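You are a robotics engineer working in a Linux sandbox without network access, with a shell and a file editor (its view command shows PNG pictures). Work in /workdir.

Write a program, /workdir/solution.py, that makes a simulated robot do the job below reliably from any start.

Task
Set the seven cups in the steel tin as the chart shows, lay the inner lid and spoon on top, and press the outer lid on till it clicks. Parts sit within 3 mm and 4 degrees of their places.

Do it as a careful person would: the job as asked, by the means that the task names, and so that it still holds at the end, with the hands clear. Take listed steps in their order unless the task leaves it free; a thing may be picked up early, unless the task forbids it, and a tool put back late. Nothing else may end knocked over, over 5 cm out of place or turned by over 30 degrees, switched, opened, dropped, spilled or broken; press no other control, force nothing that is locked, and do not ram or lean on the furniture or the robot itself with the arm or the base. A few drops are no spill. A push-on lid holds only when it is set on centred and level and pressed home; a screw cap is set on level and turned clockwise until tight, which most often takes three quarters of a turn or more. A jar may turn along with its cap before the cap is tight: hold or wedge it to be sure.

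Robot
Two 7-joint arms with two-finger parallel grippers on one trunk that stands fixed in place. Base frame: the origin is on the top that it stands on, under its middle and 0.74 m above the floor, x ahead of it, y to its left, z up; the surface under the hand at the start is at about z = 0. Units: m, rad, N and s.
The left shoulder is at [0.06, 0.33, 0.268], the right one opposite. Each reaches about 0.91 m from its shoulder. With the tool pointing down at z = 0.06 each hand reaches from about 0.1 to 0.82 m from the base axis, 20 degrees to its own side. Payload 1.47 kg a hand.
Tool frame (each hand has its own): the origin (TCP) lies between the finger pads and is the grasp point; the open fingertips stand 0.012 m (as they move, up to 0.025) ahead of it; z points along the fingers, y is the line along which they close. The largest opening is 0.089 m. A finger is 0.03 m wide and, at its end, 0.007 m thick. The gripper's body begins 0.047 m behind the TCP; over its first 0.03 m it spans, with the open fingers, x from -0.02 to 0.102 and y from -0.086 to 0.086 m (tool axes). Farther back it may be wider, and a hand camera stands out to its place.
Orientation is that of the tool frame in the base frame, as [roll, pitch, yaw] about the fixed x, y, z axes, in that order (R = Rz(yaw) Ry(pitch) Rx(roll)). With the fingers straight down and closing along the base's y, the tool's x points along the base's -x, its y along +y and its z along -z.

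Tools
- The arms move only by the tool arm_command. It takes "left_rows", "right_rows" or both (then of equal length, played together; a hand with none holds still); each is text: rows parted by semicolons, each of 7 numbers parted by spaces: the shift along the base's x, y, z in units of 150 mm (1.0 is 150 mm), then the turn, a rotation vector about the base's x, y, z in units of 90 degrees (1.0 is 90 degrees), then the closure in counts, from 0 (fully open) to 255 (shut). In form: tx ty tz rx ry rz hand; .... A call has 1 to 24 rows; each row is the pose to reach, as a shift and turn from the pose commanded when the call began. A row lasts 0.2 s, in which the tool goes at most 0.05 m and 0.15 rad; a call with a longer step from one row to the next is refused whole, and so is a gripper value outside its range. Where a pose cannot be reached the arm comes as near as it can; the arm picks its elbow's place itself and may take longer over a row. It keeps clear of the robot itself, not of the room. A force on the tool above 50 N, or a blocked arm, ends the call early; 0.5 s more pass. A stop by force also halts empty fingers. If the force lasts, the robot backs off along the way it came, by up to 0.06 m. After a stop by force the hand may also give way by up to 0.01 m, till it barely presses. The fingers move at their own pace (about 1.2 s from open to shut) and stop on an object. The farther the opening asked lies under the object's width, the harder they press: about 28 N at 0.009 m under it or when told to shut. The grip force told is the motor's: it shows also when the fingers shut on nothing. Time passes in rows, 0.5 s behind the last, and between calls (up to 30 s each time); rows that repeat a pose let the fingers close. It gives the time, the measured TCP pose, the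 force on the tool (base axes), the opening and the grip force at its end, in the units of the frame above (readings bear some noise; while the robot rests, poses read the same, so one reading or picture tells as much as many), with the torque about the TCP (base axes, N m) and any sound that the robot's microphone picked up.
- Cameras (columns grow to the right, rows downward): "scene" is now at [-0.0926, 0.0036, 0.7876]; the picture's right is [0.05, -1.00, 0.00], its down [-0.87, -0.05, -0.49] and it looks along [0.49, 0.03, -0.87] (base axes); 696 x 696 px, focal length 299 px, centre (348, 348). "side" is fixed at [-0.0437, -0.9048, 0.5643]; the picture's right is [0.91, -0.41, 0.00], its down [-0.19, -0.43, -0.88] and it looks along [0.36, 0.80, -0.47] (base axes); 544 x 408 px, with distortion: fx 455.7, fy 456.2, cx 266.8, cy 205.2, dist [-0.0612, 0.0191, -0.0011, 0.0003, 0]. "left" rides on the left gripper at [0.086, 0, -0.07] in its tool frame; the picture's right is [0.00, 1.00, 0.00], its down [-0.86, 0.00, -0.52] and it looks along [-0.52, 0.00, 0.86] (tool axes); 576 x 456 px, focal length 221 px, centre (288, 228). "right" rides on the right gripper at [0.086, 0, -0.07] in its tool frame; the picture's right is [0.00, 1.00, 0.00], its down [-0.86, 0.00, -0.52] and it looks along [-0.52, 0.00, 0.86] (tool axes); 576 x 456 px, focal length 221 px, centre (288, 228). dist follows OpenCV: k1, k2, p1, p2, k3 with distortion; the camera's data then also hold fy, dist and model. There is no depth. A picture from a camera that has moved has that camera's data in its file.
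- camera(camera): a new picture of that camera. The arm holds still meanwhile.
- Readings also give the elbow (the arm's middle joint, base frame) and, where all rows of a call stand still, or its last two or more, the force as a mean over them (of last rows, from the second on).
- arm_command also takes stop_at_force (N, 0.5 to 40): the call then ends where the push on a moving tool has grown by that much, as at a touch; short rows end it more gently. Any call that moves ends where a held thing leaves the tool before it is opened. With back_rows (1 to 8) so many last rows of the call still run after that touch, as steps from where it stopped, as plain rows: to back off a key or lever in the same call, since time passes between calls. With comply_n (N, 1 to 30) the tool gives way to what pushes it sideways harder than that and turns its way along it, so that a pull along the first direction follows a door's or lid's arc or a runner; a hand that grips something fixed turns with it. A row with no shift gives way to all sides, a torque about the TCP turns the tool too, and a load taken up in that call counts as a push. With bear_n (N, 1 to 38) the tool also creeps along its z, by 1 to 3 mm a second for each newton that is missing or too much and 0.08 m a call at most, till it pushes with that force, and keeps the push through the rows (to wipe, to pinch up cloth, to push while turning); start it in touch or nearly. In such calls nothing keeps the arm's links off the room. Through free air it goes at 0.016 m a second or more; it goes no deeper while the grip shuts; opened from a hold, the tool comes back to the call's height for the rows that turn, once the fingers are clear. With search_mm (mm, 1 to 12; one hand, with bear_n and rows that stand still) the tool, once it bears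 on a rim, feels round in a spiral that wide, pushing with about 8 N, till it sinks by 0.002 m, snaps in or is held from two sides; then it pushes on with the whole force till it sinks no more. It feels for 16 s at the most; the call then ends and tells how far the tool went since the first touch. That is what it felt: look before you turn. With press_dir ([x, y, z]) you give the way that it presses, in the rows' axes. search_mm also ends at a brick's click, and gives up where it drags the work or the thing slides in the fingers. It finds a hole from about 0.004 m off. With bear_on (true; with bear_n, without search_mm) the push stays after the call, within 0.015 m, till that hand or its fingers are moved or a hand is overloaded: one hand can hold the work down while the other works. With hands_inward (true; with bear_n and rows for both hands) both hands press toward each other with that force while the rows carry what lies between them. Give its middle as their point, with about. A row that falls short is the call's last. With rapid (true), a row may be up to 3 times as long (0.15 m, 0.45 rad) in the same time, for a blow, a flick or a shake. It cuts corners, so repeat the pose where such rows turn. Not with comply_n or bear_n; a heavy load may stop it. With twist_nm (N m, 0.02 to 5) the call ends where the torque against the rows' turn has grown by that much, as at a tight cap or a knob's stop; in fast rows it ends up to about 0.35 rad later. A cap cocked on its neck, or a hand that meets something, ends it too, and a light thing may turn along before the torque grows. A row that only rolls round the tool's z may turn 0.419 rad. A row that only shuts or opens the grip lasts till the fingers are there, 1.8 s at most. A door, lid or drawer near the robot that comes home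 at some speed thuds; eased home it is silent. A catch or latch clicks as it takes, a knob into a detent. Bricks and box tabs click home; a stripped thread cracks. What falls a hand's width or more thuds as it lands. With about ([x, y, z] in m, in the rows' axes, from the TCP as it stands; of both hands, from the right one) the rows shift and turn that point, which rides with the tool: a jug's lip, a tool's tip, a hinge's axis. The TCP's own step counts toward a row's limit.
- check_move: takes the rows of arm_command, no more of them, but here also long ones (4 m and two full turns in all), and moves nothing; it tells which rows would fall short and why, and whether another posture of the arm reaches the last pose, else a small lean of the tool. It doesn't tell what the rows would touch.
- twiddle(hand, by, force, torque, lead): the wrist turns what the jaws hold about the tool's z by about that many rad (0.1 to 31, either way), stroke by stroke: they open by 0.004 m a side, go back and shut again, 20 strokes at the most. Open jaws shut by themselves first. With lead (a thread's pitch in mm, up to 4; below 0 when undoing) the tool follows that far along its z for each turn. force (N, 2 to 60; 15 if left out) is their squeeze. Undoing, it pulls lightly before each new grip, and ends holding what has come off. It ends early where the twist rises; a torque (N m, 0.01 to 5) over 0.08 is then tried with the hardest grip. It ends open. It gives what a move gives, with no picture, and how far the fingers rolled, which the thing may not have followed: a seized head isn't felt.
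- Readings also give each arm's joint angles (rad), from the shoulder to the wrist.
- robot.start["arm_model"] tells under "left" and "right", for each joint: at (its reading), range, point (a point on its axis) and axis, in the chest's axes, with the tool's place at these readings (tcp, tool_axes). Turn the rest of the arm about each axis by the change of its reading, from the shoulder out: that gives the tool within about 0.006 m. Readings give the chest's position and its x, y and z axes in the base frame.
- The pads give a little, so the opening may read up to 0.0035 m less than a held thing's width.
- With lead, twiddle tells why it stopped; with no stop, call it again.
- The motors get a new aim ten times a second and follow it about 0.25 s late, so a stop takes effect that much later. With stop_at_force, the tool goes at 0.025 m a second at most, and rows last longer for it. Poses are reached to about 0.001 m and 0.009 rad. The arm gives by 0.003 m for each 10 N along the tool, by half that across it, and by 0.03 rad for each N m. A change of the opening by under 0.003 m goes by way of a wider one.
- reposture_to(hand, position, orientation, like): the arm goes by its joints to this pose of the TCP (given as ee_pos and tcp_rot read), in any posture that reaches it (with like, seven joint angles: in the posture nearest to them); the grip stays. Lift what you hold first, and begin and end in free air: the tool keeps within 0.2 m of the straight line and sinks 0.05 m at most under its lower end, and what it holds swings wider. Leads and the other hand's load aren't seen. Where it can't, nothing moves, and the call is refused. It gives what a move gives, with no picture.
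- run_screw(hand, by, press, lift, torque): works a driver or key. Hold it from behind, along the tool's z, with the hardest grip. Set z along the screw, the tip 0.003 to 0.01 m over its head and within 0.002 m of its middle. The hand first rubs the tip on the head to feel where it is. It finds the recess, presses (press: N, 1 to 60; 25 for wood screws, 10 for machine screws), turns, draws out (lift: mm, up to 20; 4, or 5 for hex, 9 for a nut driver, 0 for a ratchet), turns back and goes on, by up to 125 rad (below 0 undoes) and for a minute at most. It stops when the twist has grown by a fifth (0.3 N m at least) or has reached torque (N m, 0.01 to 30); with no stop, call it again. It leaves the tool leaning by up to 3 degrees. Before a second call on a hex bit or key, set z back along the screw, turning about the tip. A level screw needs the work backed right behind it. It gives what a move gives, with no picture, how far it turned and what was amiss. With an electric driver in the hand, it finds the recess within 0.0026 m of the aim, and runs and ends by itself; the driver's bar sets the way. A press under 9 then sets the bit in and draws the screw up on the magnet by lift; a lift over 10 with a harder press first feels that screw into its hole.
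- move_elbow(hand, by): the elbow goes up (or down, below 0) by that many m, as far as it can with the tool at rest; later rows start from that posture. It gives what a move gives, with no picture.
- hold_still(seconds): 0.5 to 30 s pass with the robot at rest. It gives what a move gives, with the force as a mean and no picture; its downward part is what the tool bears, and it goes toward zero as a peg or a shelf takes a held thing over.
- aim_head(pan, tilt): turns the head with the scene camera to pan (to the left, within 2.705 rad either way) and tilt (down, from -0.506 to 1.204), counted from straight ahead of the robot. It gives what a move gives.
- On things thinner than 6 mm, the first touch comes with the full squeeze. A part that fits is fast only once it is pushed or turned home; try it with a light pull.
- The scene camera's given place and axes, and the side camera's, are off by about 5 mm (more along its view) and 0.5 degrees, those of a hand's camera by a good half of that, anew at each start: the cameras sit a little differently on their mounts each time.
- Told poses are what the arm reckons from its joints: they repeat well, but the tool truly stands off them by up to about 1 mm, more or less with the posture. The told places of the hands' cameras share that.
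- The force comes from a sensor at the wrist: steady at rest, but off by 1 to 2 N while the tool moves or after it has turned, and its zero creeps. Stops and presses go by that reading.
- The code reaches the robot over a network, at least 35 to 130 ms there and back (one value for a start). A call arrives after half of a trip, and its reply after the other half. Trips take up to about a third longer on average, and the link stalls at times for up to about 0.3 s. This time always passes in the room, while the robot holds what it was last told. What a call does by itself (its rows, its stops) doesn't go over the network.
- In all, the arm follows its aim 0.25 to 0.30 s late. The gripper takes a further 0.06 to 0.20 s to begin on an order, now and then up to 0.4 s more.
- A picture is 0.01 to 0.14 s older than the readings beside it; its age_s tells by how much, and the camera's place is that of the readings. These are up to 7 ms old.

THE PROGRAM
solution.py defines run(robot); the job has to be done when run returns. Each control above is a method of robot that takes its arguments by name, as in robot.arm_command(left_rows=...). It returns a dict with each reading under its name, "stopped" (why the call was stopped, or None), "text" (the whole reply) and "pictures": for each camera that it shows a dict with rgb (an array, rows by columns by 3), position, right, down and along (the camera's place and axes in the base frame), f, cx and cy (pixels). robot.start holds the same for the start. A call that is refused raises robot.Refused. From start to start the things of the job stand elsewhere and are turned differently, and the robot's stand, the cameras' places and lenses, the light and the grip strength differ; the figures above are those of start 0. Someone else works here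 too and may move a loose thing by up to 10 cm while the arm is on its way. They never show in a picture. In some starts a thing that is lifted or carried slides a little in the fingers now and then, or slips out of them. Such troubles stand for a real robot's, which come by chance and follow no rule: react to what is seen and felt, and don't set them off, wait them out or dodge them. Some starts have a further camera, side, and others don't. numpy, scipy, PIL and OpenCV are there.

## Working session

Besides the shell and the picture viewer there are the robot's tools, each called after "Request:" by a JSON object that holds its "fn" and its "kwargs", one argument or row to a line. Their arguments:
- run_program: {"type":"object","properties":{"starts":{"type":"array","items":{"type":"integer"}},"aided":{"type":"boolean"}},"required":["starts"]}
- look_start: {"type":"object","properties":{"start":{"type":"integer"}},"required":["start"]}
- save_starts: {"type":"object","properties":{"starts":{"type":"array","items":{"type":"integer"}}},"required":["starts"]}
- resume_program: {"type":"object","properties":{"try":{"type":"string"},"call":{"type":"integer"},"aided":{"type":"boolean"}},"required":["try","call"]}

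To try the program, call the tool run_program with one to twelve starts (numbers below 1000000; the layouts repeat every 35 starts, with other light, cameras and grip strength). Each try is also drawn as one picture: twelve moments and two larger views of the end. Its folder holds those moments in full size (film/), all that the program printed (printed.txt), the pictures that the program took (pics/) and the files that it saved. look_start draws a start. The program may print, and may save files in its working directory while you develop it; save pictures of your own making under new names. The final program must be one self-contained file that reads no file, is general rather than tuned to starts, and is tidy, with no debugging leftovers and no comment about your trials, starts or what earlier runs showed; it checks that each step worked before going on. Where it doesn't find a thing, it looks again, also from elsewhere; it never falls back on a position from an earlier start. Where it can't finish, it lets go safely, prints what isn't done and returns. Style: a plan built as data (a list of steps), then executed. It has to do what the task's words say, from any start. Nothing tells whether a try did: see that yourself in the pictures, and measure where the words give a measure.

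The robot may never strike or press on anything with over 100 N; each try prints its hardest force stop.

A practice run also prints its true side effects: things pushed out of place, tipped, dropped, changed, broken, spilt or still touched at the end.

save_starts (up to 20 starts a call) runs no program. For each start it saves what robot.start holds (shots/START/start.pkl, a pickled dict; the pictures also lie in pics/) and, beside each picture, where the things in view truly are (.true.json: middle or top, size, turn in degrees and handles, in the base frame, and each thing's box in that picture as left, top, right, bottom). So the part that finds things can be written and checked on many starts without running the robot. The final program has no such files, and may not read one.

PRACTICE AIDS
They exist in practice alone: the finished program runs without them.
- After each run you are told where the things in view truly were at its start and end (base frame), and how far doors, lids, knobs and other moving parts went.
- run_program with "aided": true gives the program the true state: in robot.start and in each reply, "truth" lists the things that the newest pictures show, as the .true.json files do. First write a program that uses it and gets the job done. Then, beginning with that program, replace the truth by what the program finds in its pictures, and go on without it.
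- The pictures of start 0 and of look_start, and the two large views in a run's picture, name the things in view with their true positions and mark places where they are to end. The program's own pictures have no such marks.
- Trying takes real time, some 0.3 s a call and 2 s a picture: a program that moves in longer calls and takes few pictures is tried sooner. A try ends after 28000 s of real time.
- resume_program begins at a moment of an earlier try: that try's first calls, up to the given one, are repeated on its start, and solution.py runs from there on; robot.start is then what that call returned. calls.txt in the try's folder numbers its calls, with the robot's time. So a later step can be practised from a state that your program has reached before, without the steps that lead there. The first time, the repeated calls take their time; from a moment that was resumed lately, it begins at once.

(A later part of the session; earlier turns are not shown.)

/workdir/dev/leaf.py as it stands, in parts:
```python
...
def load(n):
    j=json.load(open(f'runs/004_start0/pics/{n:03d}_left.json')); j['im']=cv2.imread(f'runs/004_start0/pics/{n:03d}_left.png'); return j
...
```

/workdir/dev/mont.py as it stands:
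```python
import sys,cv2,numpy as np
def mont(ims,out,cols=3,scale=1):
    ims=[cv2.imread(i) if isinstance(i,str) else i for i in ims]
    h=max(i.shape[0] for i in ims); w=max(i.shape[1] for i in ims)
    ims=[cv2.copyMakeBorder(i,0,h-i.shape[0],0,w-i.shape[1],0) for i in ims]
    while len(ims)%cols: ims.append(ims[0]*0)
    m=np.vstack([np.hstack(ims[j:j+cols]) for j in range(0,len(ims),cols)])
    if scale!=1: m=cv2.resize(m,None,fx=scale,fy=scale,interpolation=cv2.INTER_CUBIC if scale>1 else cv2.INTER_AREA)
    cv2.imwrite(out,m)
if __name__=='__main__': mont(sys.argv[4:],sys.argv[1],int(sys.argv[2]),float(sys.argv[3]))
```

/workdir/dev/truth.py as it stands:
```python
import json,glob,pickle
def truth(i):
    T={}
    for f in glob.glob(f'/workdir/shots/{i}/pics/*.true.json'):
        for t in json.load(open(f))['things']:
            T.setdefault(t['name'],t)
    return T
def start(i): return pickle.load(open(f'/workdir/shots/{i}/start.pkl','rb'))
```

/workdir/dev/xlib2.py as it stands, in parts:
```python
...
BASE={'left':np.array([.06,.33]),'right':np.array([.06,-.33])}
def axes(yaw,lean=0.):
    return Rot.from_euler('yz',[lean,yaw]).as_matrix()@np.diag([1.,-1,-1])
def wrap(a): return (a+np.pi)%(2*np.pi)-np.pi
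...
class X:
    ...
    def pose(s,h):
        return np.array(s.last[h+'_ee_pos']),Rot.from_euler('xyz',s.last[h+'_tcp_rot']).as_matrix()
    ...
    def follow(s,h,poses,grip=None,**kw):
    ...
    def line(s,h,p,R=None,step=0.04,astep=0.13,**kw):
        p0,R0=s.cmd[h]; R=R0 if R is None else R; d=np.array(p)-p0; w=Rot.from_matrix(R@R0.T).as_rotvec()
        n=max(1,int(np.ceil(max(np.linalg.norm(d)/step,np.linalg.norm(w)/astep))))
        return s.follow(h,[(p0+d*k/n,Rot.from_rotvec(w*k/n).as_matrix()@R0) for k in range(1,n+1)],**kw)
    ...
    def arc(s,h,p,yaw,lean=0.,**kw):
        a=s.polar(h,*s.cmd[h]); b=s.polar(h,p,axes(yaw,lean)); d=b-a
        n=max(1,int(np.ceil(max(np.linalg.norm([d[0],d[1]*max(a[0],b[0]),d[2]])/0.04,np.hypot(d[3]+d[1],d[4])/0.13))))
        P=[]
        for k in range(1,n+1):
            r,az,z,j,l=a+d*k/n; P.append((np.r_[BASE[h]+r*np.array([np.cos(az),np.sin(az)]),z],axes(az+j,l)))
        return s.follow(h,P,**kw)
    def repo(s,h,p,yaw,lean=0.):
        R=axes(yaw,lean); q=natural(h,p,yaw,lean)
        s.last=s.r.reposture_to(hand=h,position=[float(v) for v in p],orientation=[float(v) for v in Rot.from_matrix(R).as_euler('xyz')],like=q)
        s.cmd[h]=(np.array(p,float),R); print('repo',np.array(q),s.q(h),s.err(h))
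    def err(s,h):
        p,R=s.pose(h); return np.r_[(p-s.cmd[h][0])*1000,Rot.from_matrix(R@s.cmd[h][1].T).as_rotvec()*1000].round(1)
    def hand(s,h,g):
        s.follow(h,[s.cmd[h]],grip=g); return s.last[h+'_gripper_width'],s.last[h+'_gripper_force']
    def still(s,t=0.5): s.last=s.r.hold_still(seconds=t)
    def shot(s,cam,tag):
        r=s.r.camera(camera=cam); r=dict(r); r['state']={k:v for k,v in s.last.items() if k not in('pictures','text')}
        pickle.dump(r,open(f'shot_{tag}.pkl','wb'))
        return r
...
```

View /workdir/view/scenes0.png

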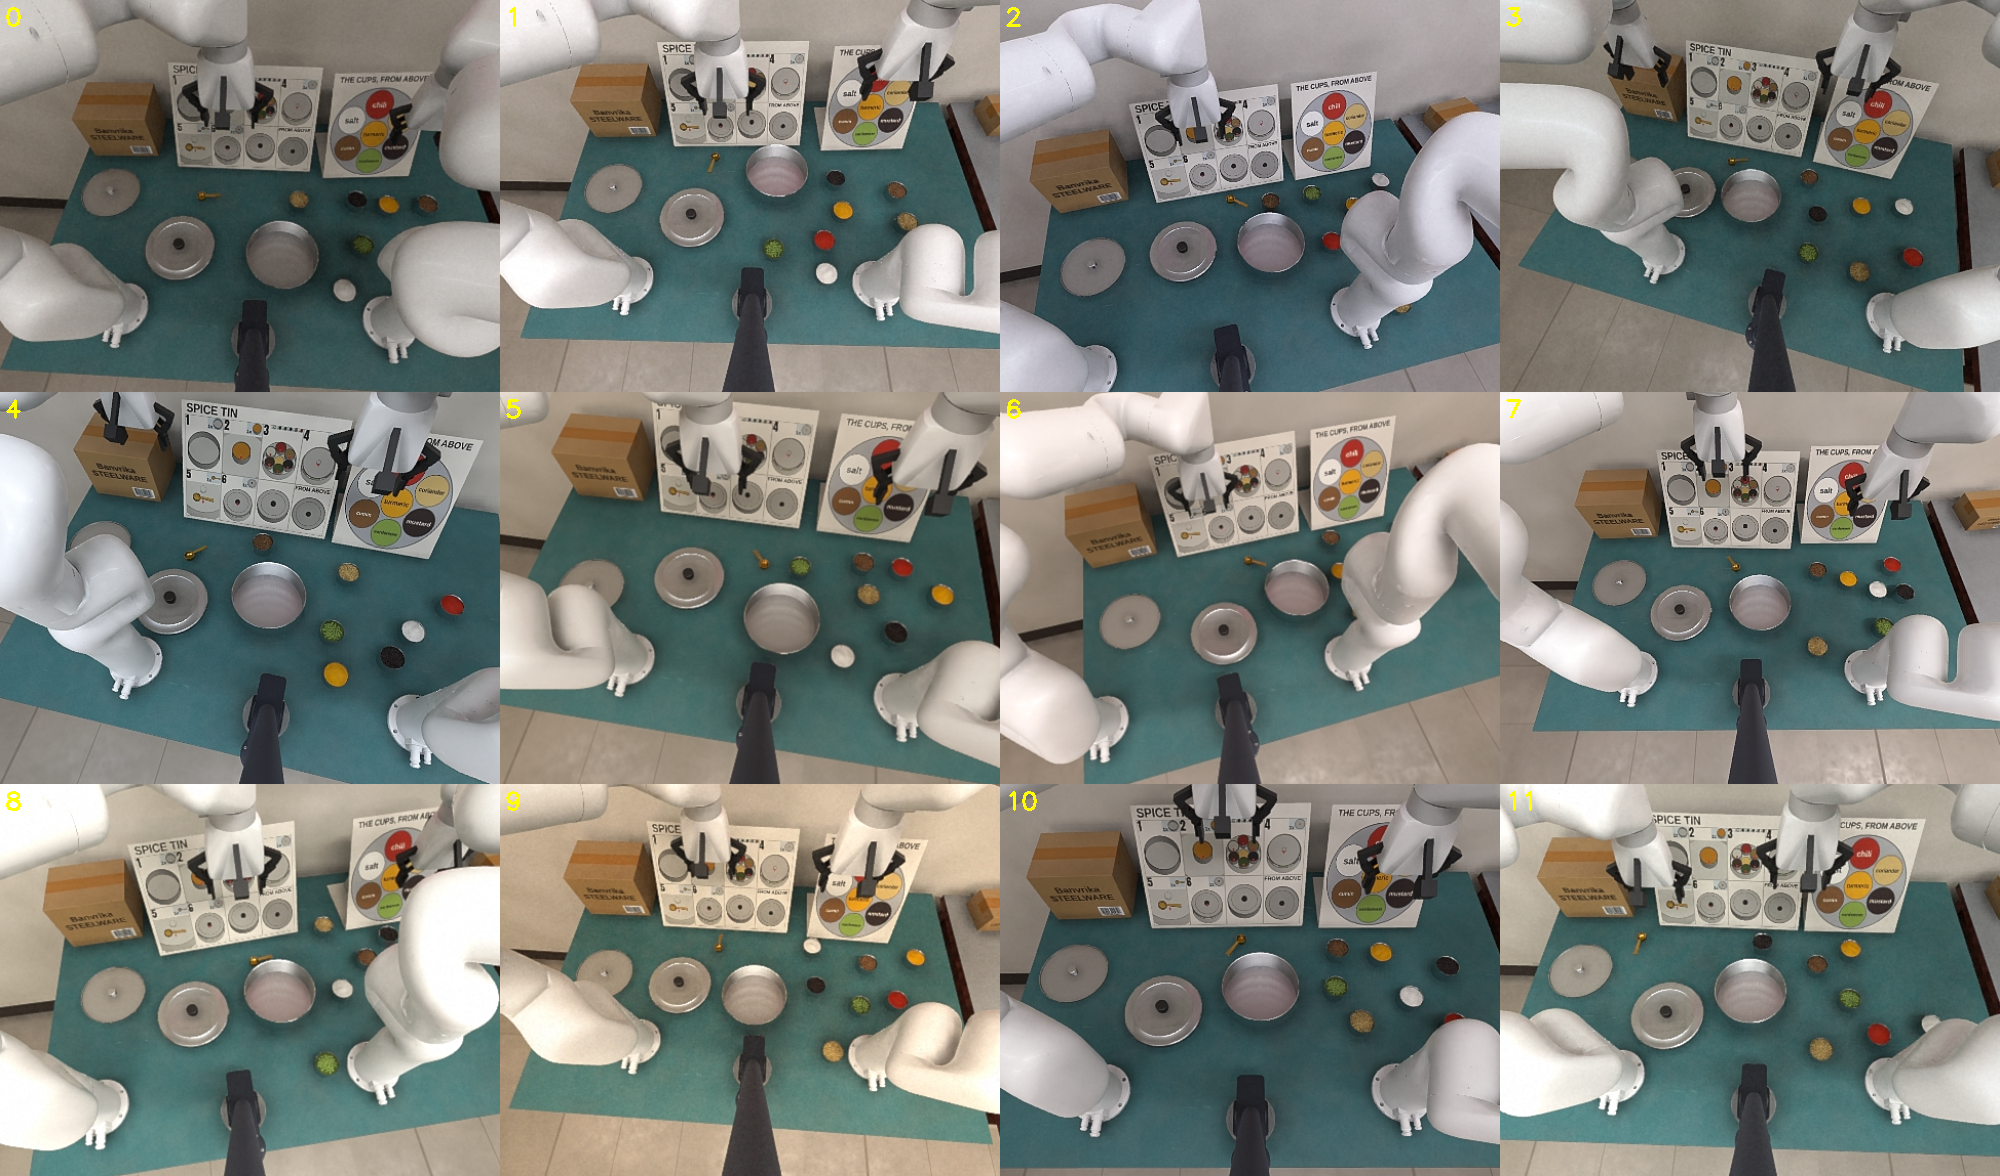

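```bash
cd /workdir; cat > /tmp/a.py <<'E'
import sys; sys.path.insert(0,'/workdir/dev')
from truth import *
import numpy as np
from xlib2 import *
for i in range(35):
    S=start(i); s=f'{i:2d} '
    for h in ('left','right'):
        p=np.array(S[h+'_ee_pos']); d=p[:2]-BASE[h]; az=np.arctan2(d[1],d[0]); R=Rot.from_euler('xyz',S[h+'_tcp_rot']).as_matrix(); yaw=np.arctan2(R[1,0],R[0,0])
        s+=f"{h[0]} r={np.hypot(*d):.2f} az={np.degrees(az):4.0f} z={p[2]:.2f} j={np.degrees(wrap(yaw-az)):4.0f} q={np.round(S[h+'_joint angles'],1)} | "
    print(s,np.round(S['head pan, tilt'],2))
E
python /tmp/a.py
```

```text
 0 l r=0.42 az= -39 z=0.33 j=-141 q=[ 0.7 -0.2 -0.   2.  -0.   1.4 -2.5] | r r=0.35 az=  -2 z=0.28 j=-178 q=[-1.  -0.6  0.7  2.3  0.4  1.4  2.7] |  [0.05 1.06]
 1 l r=0.42 az= -39 z=0.30 j=-141 q=[ 0.7 -0.2 -0.   2.  -0.   1.3 -2.5] | r r=0.32 az=  11 z=0.36 j= 169 q=[ 1.3 -0.8 -0.7  2.1 -0.5  1.7 -2.4] |  [0.02 1.14]
 2 l r=0.54 az= -42 z=0.30 j=-138 q=[ 0.6  0.2  0.1  1.6 -0.   1.4 -2.4] | r r=0.40 az= -69 z=0.26 j=-111 q=[-1.2 -0.2  0.   2.2  0.   1.2  1.9] |  [-0.22  0.99]
 3 l r=0.39 az=  18 z=0.29 j= 162 q=[-0.9 -0.3  0.5  2.1  0.2  1.3  2.7] | r r=0.49 az=  35 z=0.35 j= 145 q=[ 0.5  0.   0.1  1.7 -0.   1.4 -2.5] |  [0.27 1.13]
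 4 l r=0.43 az=   7 z=0.28 j= 173 q=[-0.9 -0.2  0.7  2.1  0.2  1.2  2.9] | r r=0.40 az=  36 z=0.36 j= 144 q=[ 0.8 -0.3 -0.1  2.  -0.   1.5 -2.5] |  [0.21 1.13]
 5 l r=0.36 az= -32 z=0.31 j=-148 q=[ 1.1 -0.5 -0.4  2.2 -0.2  1.4 -2.4] | r r=0.30 az=  25 z=0.35 j= 155 q=[ 1.1 -0.7 -0.4  2.2 -0.3  1.6 -2.4] |  [0.15 1.14]
 6 l r=0.57 az= -42 z=0.23 j=-139 q=[ 0.7  0.3  0.1  1.6 -0.   1.2 -2.4] | r r=0.40 az= -89 z=0.26 j= -91 q=[-1.5 -0.2 -0.1  2.2 -0.   1.2  1.6] |  [-0.25  1.1 ]
 7 l r=0.48 az= -34 z=0.34 j=-146 q=[ 0.5  0.   0.1  1.7 -0.   1.4 -2.5] | r r=0.31 az=   9 z=0.32 j= 171 q=[ 1.2 -0.9 -0.7  2.3 -0.5  1.6 -2.4] |  [-0.01  1.13]
 8 l r=0.50 az= -49 z=0.31 j=-131 q=[ 0.8  0.1  0.1  1.7 -0.   1.4 -2.3] | r r=0.39 az= -22 z=0.25 j=-158 q=[-1.3 -0.4  0.8  2.3  0.3  1.2  2.5] |  [-0.15  1.11]
 9 l r=0.43 az= -27 z=0.27 j=-153 q=[ 0.7 -0.2 -0.2  2.1 -0.   1.2 -2.6] | r r=0.33 az=  29 z=0.33 j= 151 q=[ 1.1 -0.6 -0.4  2.2 -0.2  1.5 -2.4] |  [0.07 1.18]
10 l r=0.49 az= -36 z=0.35 j=-144 q=[ 0.5  0.1  0.1  1.6 -0.   1.5 -2.5] | r r=0.32 az=  12 z=0.30 j= 169 q=[ 1.3 -0.8 -0.7  2.3 -0.5  1.5 -2.4] |  [-0.    1.11]
11 l r=0.36 az= -17 z=0.26 j=-163 q=[ 0.6 -0.4 -0.3  2.3 -0.1  1.2 -2.7] | r r=0.41 az=  38 z=0.33 j= 142 q=[ 0.8 -0.2 -0.1  2.  -0.   1.4 -2.5] |  [0.03 1.12]
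12 l r=0.38 az=   8 z=0.29 j= 172 q=[-1.  -0.4  0.7  2.2  0.3  1.3  2.7] | r r=0.51 az=  38 z=0.35 j= 142 q=[ 0.4  0.1  0.2  1.6 -0.   1.5 -2.5] |  [0.24 1.14]
13 l r=0.42 az= -26 z=0.29 j=-154 q=[ 1.3 -0.3 -0.7  2.1 -0.2  1.3 -2.5] | r r=0.36 az=  17 z=0.28 j= 163 q=[ 1.3 -0.7 -0.8  2.3 -0.5  1.4 -2.4] |  [0.06 1.16]
14 l r=0.51 az= -50 z=0.34 j=-130 q=[ 0.8  0.1  0.   1.6 -0.   1.4 -2.3] | r r=0.40 az= -89 z=0.30 j= -91 q=[-1.5 -0.3 -0.   2.1 -0.   1.3  1.6] |  [-0.32  1.12]
15 l r=0.36 az=  -6 z=0.27 j=-174 q=[ 1.4 -0.8 -0.9  2.3 -0.6  1.5 -2.5] | r r=0.39 az=  36 z=0.30 j= 144 q=[ 0.8 -0.3 -0.2  2.1 -0.1  1.3 -2.5] |  [0.23 1.16]
16 l r=0.29 az=  -6 z=0.34 j=-174 q=[ 0.7 -0.7 -0.4  2.3 -0.3  1.5 -2.8] | r r=0.39 az=  35 z=0.33 j= 145 q=[ 0.8 -0.3 -0.2  2.1 -0.1  1.4 -2.5] |  [0.15 1.13]
17 l r=0.38 az=  19 z=0.33 j= 161 q=[-0.7 -0.4  0.3  2.1  0.1  1.4  2.7] | r r=0.58 az=  35 z=0.27 j= 145 q=[ 0.3  0.4  0.4  1.4 -0.1  1.3 -2.4] |  [0.31 1.11]
18 l r=0.30 az=  -8 z=0.35 j=-172 q=[ 1.4 -1.  -0.7  2.2 -0.6  1.8 -2.3] | r r=0.44 az=  41 z=0.31 j= 139 q=[ 0.6 -0.1  0.1  2.   0.   1.3 -2.4] |  [0.22 1.2 ]
19 l r=0.28 az=   9 z=0.35 j= 171 q=[-0.9 -0.8  0.5  2.3  0.3  1.6  2.6] | r r=0.51 az=  38 z=0.25 j= 142 q=[ 0.6  0.1  0.1  1.9 -0.   1.2 -2.5] |  [0.16 1.13]
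20 l r=0.40 az= -22 z=0.30 j=-158 q=[ 0.7 -0.3 -0.3  2.1 -0.1  1.3 -2.7] | r r=0.42 az=  25 z=0.25 j= 155 q=[ 1.5 -0.3 -0.9  2.2 -0.3  1.2 -2.5] |  [-0.04  1.2 ]
21 l r=0.50 az= -36 z=0.25 j=-144 q=[ 0.4  0.1  0.2  1.9 -0.   1.2 -2.5] | r r=0.33 az=  12 z=0.35 j= 169 q=[ 1.3 -0.8 -0.7  2.1 -0.5  1.6 -2.4] |  [-0.01  1.17]
22 l r=0.46 az= -32 z=0.27 j=-148 q=[ 0.5 -0.   0.1  2.   0.   1.2 -2.6] | r r=0.32 az=  11 z=0.30 j= 169 q=[ 1.2 -0.8 -0.7  2.3 -0.5  1.5 -2.4] |  [-0.03  1.11]
23 l r=0.42 az=   1 z=0.25 j= 179 q=[-1.6  0.8  1.9  2.1 -0.7  1.4 -2.6] | r r=0.42 az=  39 z=0.31 j= 141 q=[ 0.7 -0.2 -0.   2.  -0.   1.3 -2.5] |  [0.3  1.16]
24 l r=0.45 az= -30 z=0.27 j=-150 q=[ 0.5 -0.1  0.1  2.   0.   1.2 -2.6] | r r=0.35 az=  15 z=0.32 j= 165 q=[ 1.3 -0.7 -0.8  2.2 -0.5  1.5 -2.4] |  [0.04 0.98]
25 l r=0.40 az= -37 z=0.35 j=-143 q=[ 0.8 -0.3 -0.2  2.  -0.   1.4 -2.5] | r r=0.37 az=  19 z=0.30 j= 162 q=[ 1.4 -0.6 -0.8  2.2 -0.4  1.4 -2.4] |  [-0.01  1.11]
26 l r=0.44 az= -28 z=0.26 j=-152 q=[ 0.7 -0.1 -0.2  2.1 -0.   1.2 -2.6] | r r=0.36 az=  17 z=0.29 j= 163 q=[ 1.4 -0.7 -0.8  2.2 -0.5  1.4 -2.4] |  [0.04 1.1 ]
27 l r=0.29 az= -24 z=0.35 j=-156 q=[ 1.1 -0.7 -0.4  2.2 -0.3  1.6 -2.4] | r r=0.49 az=  27 z=0.28 j= 153 q=[ 0.2  0.   0.3  1.8 -0.   1.2 -2.7] |  [0.22 1.1 ]
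28 l r=0.52 az= -51 z=0.32 j=-129 q=[ 0.8  0.1  0.1  1.6 -0.   1.4 -2.2] | r r=0.40 az= -72 z=0.26 j=-108 q=[-1.2 -0.2 -0.   2.2 -0.   1.2  1.9] |  [-0.13  1.13]
29 l r=0.35 az=   1 z=0.27 j= 179 q=[ 1.2 -0.9 -0.9  2.3 -0.7  1.5 -2.5] | r r=0.48 az=  34 z=0.26 j= 146 q=[ 0.5  0.   0.1  1.9 -0.   1.2 -2.6] |  [0.26 1.07]
30 l r=0.46 az= -32 z=0.26 j=-148 q=[ 0.5 -0.   0.1  2.   0.   1.2 -2.6] | r r=0.33 az=  12 z=0.30 j= 168 q=[ 1.3 -0.8 -0.7  2.3 -0.5  1.5 -2.4] |  [0.03 1.15]
31 l r=0.56 az= -37 z=0.31 j=-143 q=[ 0.4  0.3  0.3  1.4 -0.1  1.4 -2.4] | r r=0.40 az= -64 z=0.35 j=-116 q=[-1.1 -0.3 -0.   2.  -0.   1.4  2. ] |  [-0.08  1.14]
32 l r=0.37 az=  14 z=0.28 j= 166 q=[-0.5 -0.4  0.2  2.2  0.1  1.3  2.8] | r r=0.47 az=  33 z=0.25 j= 147 q=[ 0.5 -0.   0.1  2.   0.   1.2 -2.6] |  [0.18 1.06]
33 l r=0.37 az= -33 z=0.31 j=-147 q=[ 1.1 -0.4 -0.4  2.2 -0.2  1.3 -2.4] | r r=0.32 az=  27 z=0.36 j= 153 q=[ 1.1 -0.6 -0.4  2.1 -0.2  1.5 -2.4] |  [0.14 1.13]
34 l r=0.55 az= -44 z=0.23 j=-136 q=[ 0.7  0.3  0.1  1.7 -0.   1.2 -2.4] | r r=0.40 az= -87 z=0.28 j= -93 q=[-1.5 -0.3 -0.   2.2  0.   1.2  1.6] |  [-0.19  1.1 ]
```

```bash
cd /workdir; cat > solution.py <<'E'
E
cat dev/xlib2.py > solution.py; cat >> solution.py <<'E'
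def cnt(w): return int(np.clip(round(255*(1-w/0.0888)),0,255))
def run(robot):
    x=X(robot)
    x.repo('right',[0.33,-0.30,0.25],0.0); x.repo('left',[0.33,0.40,0.3],0)
    # left camera looks horizontally at the right hand
    l=-np.pi/2-0.5426; R=axes(-np.pi/2,l); cam=np.array([0.33,0.05,0.30]); p=cam-R@np.array([.0864,0,-.0699])
    x.repo('left',p,-np.pi/2,l); x.still()
    x.hand('right',cnt(.075))
    for i,y in enumerate((0,np.pi/2)):
        x.arc('right',[0.33,-0.20,0.22],y); x.still(); x.shot('left',f'h{i}')
    x.hand('right',cnt(.03)); x.shot('left','h2')
    x.repo('left',[0.33,0.40,0.3],0)
    for k in range(3):
        x.arc('right',[0.33+.03*k,-0.30+.1*k,0.15],0.6*k-.5); print('err',x.err('right'))
        for _ in range(3): x.still(); print('   ',x.err('right'))
        for _ in range(2):
            tgt=x.cmd['right']; x.cmd['right']=x.pose('right'); x.follow('right',[tgt]); print('  corr',x.err('right')); x.still(); print('      ',x.err('right'))
E
```

```text
(no output)
```

Request:
{"fn": "run_program", "kwargs": {
  "starts": [0],
  "aided": true
}}

```text
start 0: the program crashed; ended at 7 s after 3 calls; force stops 0; side effects: none; picture: runs/009_start0/film.png
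truly, at the start (base frame, m): steel spice tin middle [0.206, -0.064, 0.032], turned -94.0 degrees; turmeric cup middle [0.383, -0.373, 0.018], turned 72.0 degrees; chili cup middle [0.27, -0.463, 0.018], turned 83.0 degrees; coriander cup middle [0.387, -0.115, 0.018], turned -74.0 degrees; mustard seed cup middle [0.395, -0.282, 0.018], turned -111.0 degrees; cardamom cup middle [0.252, -0.282, 0.018], turned -81.0 degrees; cumin cup middle [0.391, -0.485, 0.018], turned 17.0 degrees; salt cup middle [0.126, -0.221, 0.018], turned -51.0 degrees; inner lid middle [0.405, 0.454, 0.01], turned -62.0 degrees; brass spoon middle [0.403, 0.152, 0.007], turned -80.0 degrees; outer lid middle [0.233, 0.213, 0.018], turned -88.0 degrees; spice chart middle [0.596, -0.324, 0.133], turned -85.0 degrees; leaflet middle [0.609, 0.055, 0.133], turned -90.0 degrees
truly, at the end (base frame, m): steel spice tin middle [0.206, -0.064, 0.032], turned -94.0 degrees; turmeric cup middle [0.383, -0.373, 0.018], turned 72.0 degrees; chili cup middle [0.27, -0.463, 0.018], turned 83.0 degrees; coriander cup middle [0.387, -0.115, 0.018], turned -74.0 degrees; mustard seed cup middle [0.395, -0.282, 0.018], turned -111.0 degrees; cardamom cup middle [0.252, -0.282, 0.018], turned -81.0 degrees; cumin cup middle [0.391, -0.485, 0.018], turned 17.0 degrees; salt cup middle [0.126, -0.221, 0.018], turned -51.0 degrees; inner lid middle [0.405, 0.454, 0.01], turned -62.0 degrees; brass spoon middle [0.403, 0.152, 0.007], turned -80.0 degrees; outer lid middle [0.233, 0.213, 0.018], turned -88.0 degrees; spice chart middle [0.596, -0.324, 0.133], turned -85.0 degrees; steelware carton middle [0.63, 0.445, 0.08], turned -88.0 degrees
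repo [ 0.1107 -0.7233  0.      2.589   0.      1.2759  0.1107] [ 0.103 -0.723  0.009  2.59   0.002  1.274  0.11 ] [ 0.   0.2 -0.5 -3.6  0.   0. ]
repo [-0.2537 -0.6962  0.      2.4311  0.      1.4067 -0.2537] [-0.246 -0.7   -0.007  2.435 -0.005  1.405 -0.251] [-0.6  0.5  0.3  1.6 -4.   0. ]
Traceback (most recent call last):
  File "solution.py", line 73, in run
    x.repo('left',p,-np.pi/2,l); x.still()
    ~~~~~~^^^^^^^^^^^^^^^^^^^^^
  File "solution.py", line 53, in repo
    s.last=s.r.reposture_to(hand=h,position=[float(v) for v in p],orientation=[float(v) for v in Rot.from_matrix(R).as_euler('xyz')],like=q)
           ~~~~~~~~~~~~~~~~^^^^^^^^^^^^^^^^^^^^^^^^^^^^^^^^^^^^^^^^^^^^^^^^^^^^^^^^^^^^^^^^^^^^^^^^^^^^^^^^^^^^^^^^^^^^^^^^^^^^^^^^^^^^^^^^^
Refused: it found no way there; nothing moved
```

```bash
cd /workdir; cat dev/xlib2.py > solution.py; cat >> solution.py <<'E'
def cnt(w): return int(np.clip(round(255*(1-w/0.0888)),0,255))
def run(robot):
    x=X(robot)
    x.repo('right',[0.33,-0.30,0.25],0.0); x.repo('left',[0.33,0.40,0.3],0)
    x.hand('right',cnt(.075))
    for i,y in enumerate((-0.42,-0.42-np.pi/2)):
        x.arc('right',[0.09,-0.60,0.33],y); x.still(); x.shot('side',f'h{i}')
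    x.hand('right',cnt(.03)); x.shot('side','h2')
    for k in range(3):
        x.arc('right',[0.33+.03*k,-0.30+.1*k,0.15],0.6*k-.5); print('err',x.err('right'))
        for _ in range(3): x.still(); print('   ',x.err('right'))
        for _ in range(2):
            tgt=x.cmd['right']; x.cmd['right']=x.pose('right'); x.follow('right',[tgt]); print('  corr',x.err('right')); x.still(); print('      ',x.err('right'))
E
```

```text
(no output)
```

Request:
{"fn": "run_program", "kwargs": {
  "starts": [0],
  "aided": true
}}

```text
start 0: the program ran to its end; ended at 47 s after 35 calls; force stops 0; side effects: none; picture: runs/010_start0/film.png
truly, at the start (base frame, m): steel spice tin middle [0.206, -0.064, 0.032], turned -94.0 degrees; turmeric cup middle [0.383, -0.373, 0.018], turned 72.0 degrees; chili cup middle [0.27, -0.463, 0.018], turned 83.0 degrees; coriander cup middle [0.387, -0.115, 0.018], turned -74.0 degrees; mustard seed cup middle [0.395, -0.282, 0.018], turned -111.0 degrees; cardamom cup middle [0.252, -0.282, 0.018], turned -81.0 degrees; cumin cup middle [0.391, -0.485, 0.018], turned 17.0 degrees; salt cup middle [0.126, -0.221, 0.018], turned -51.0 degrees; inner lid middle [0.405, 0.454, 0.01], turned -62.0 degrees; brass spoon middle [0.403, 0.152, 0.007], turned -80.0 degrees; outer lid middle [0.233, 0.213, 0.018], turned -88.0 degrees; spice chart middle [0.596, -0.324, 0.133], turned -85.0 degrees; leaflet middle [0.609, 0.055, 0.133], turned -90.0 degrees
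truly, at the end (base frame, m): steel spice tin middle [0.206, -0.064, 0.032], turned -94.0 degrees; turmeric cup middle [0.383, -0.373, 0.018], turned 72.0 degrees; chili cup middle [0.27, -0.463, 0.018], turned 83.0 degrees; coriander cup middle [0.387, -0.115, 0.018], turned -74.0 degrees; mustard seed cup middle [0.395, -0.282, 0.018], turned -111.0 degrees; cardamom cup middle [0.252, -0.282, 0.018], turned -81.0 degrees; cumin cup middle [0.391, -0.485, 0.018], turned 17.0 degrees; salt cup middle [0.126, -0.221, 0.018], turned -51.0 degrees; inner lid middle [0.405, 0.454, 0.01], turned -62.0 degrees; brass spoon middle [0.403, 0.152, 0.007], turned -80.0 degrees; outer lid middle [0.233, 0.213, 0.018], turned -88.0 degrees; leaflet middle [0.609, 0.055, 0.133], turned -90.0 degrees; spice chart middle [0.596, -0.324, 0.133], turned -85.0 degrees; steelware carton middle [0.63, 0.445, 0.08], turned -88.0 degrees
repo [ 0.1107 -0.7233  0.      2.589   0.      1.2759  0.1107] [ 0.103 -0.721  0.009  2.588  0.003  1.276  0.105] [-0.1  0.4 -0.7 -3.6  2.   4. ]
repo [-0.2537 -0.6962  0.      2.4311  0.      1.4067 -0.2537] [-0.255 -0.698  0.     2.433  0.     1.407 -0.257] [-0.6  0.2 -0.2 -0.6  0.  -2. ]
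err [-0.6  0.8 -0.5 -1.4  0.8  1. ]
    [-0.5  0.3 -0.2 -0.5  0.3 -1. ]
    [-0.5  0.3 -0.2 -0.5  0.3 -1. ]
    [-0.5  0.3 -0.2 -0.5  0.3 -1. ]
  corr [ 0.5  0.2 -0.1 -0.5  0.3 -1. ]
       [ 0.5  0.2 -0.2 -0.5  0.3 -1. ]
  corr [ 0.7 -0.9  0.8 -0.5  0.3 -1. ]
       [ 0.6 -0.8  0.7 -0.5  0.3 -1. ]
err [ 0.2 -0.1  0.5 -0.2 -2.   7. ]
    [ 0.1 -0.4  0.4  1.8 -1.8  3. ]
    [ 0.1 -0.4  0.4  1.8 -1.8  3. ]
    [ 0.1 -0.3  0.4  1.8 -1.8  3. ]
  corr [ 0.1 -0.3  0.4  1.8 -1.8  3. ]
       [ 0.1 -0.4  0.4  1.8 -1.8  3. ]
  corr [ 0.1 -0.1 -0.6  0.9  7.1 -6. ]
       [ 0.  -0.1 -0.5  0.9  7.1 -6. ]
err [-0.8  1.   0.  -6.4  5.1  0. ]
    [-0.8  0.5 -0.1 -5.7  4.3 -2. ]
    [-0.7  0.5 -0.1 -5.7  4.3 -2. ]
    [-0.7  0.5 -0.1 -5.7  4.3 -2. ]
  corr [ 0.5 -0.7  0.   3.7 -3.4 -2. ]
       [ 0.3 -0.6  0.   3.7 -3.4 -2. ]
  corr [ 0.2  0.4 -0.4  3.7 -3.4 -2. ]
       [ 0.3  0.3 -0.4  3.7 -3.4 -2. ]
```

```bash
cd /workdir/runs/010_start0; cat > /tmp/a.py <<'E'
import sys,pickle,cv2; sys.path.insert(0,'/workdir/dev')
import numpy as np
from scipy.spatial.transform import Rotation as Rot
from mont import mont
ims=[]
for t,ax in (('h0',0),('h1',1),('h2',1)):
    r=pickle.load(open(f'shot_{t}.pkl','rb')); P=r['pictures']['side']; S=r['state']
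    p=np.array(S['right_ee_pos']); R=Rot.from_euler('xyz',S['right_tcp_rot']).as_matrix()
    a,b=np.meshgrid(np.arange(-.15,.15,.0005),np.arange(-.27,.04,.0005))
    X=p+a[...,None]*R[:,ax]+b[...,None]*R[:,2]
    C=(X-P['position'])@np.array([P['right'],P['down'],P['along']]).T
    uv=cv2.projectPoints(C.reshape(-1,3),np.zeros(3),np.zeros(3),np.array([[P['f'],0,P['cx']],[0,P['fy'],P['cy']],[0,0,1]]),np.array(P['dist']))[0].reshape(*a.shape,2).astype('f')
    im=cv2.remap(P['rgb'][...,::-1].copy(),uv[...,0],uv[...,1],cv2.INTER_CUBIC)
    for k in range(0,620,40): cv2.line(im,(0,k+20),(600,k+20),(0,200,255) if k==520 else (120,120,0),1)
    for k in range(20,600,40): cv2.line(im,(k,0),(k,620),(0,200,255) if k==300 else (120,120,0),1)
    ims.append(im)
mont(ims,'/workdir/view/a.png',3,1)
E
python /tmp/a.py
```

```text
(no output)
```

View /workdir/view/a.png

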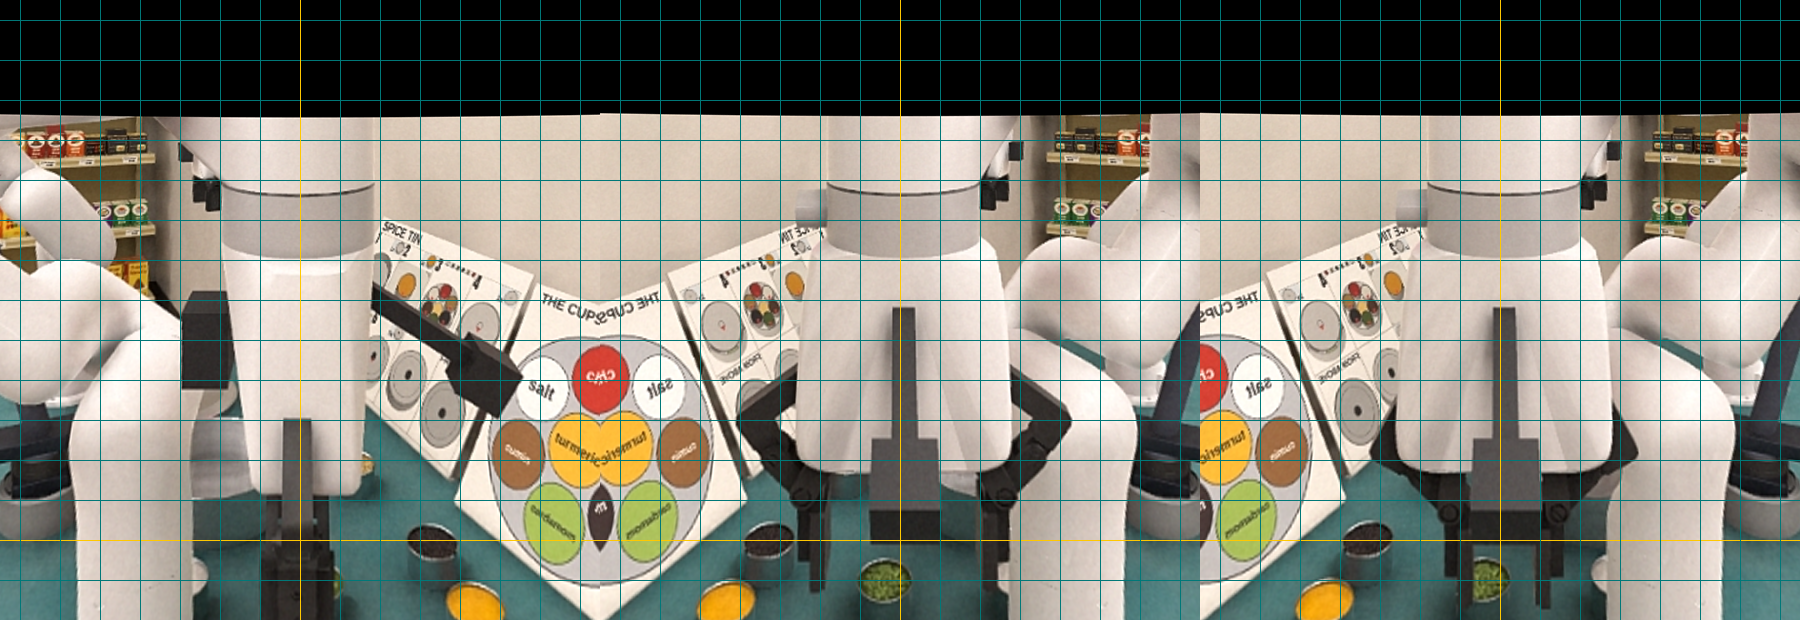

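```bash
cd /workdir; python - <<'E'
import sys; sys.path.insert(0,'dev')
from truth import *
from mont import mont
for i in range(35):
    T=truth(i)
    if 'orange panel' in T: print(i,T['orange panel'])
import os
mont([f'shots/{i}/pics/000_scene.png' for i in (17,18,19,6,14,12)],'view/a.png',3,0.9)
E
```

```text
2 {'name': 'orange panel', 'centre': [0.28, -1.079, 0.064], 'size': [0.054, 0.004, 0.115], 'yaw': -90.0, 'tilt': 0, 'foot_top_z': [0.006, 0.121]}
28 {'name': 'orange panel', 'centre': [0.28, -1.079, 0.064], 'size': [0.054, 0.004, 0.115], 'yaw': -90.0, 'tilt': 0, 'foot_top_z': [0.006, 0.121]}
31 {'name': 'orange panel', 'centre': [0.23, -1.029, 0.064], 'size': [0.054, 0.004, 0.115], 'yaw': -90.0, 'tilt': 0, 'foot_top_z': [0.006, 0.121], 'box': [211, 70, 214, 98]}
```

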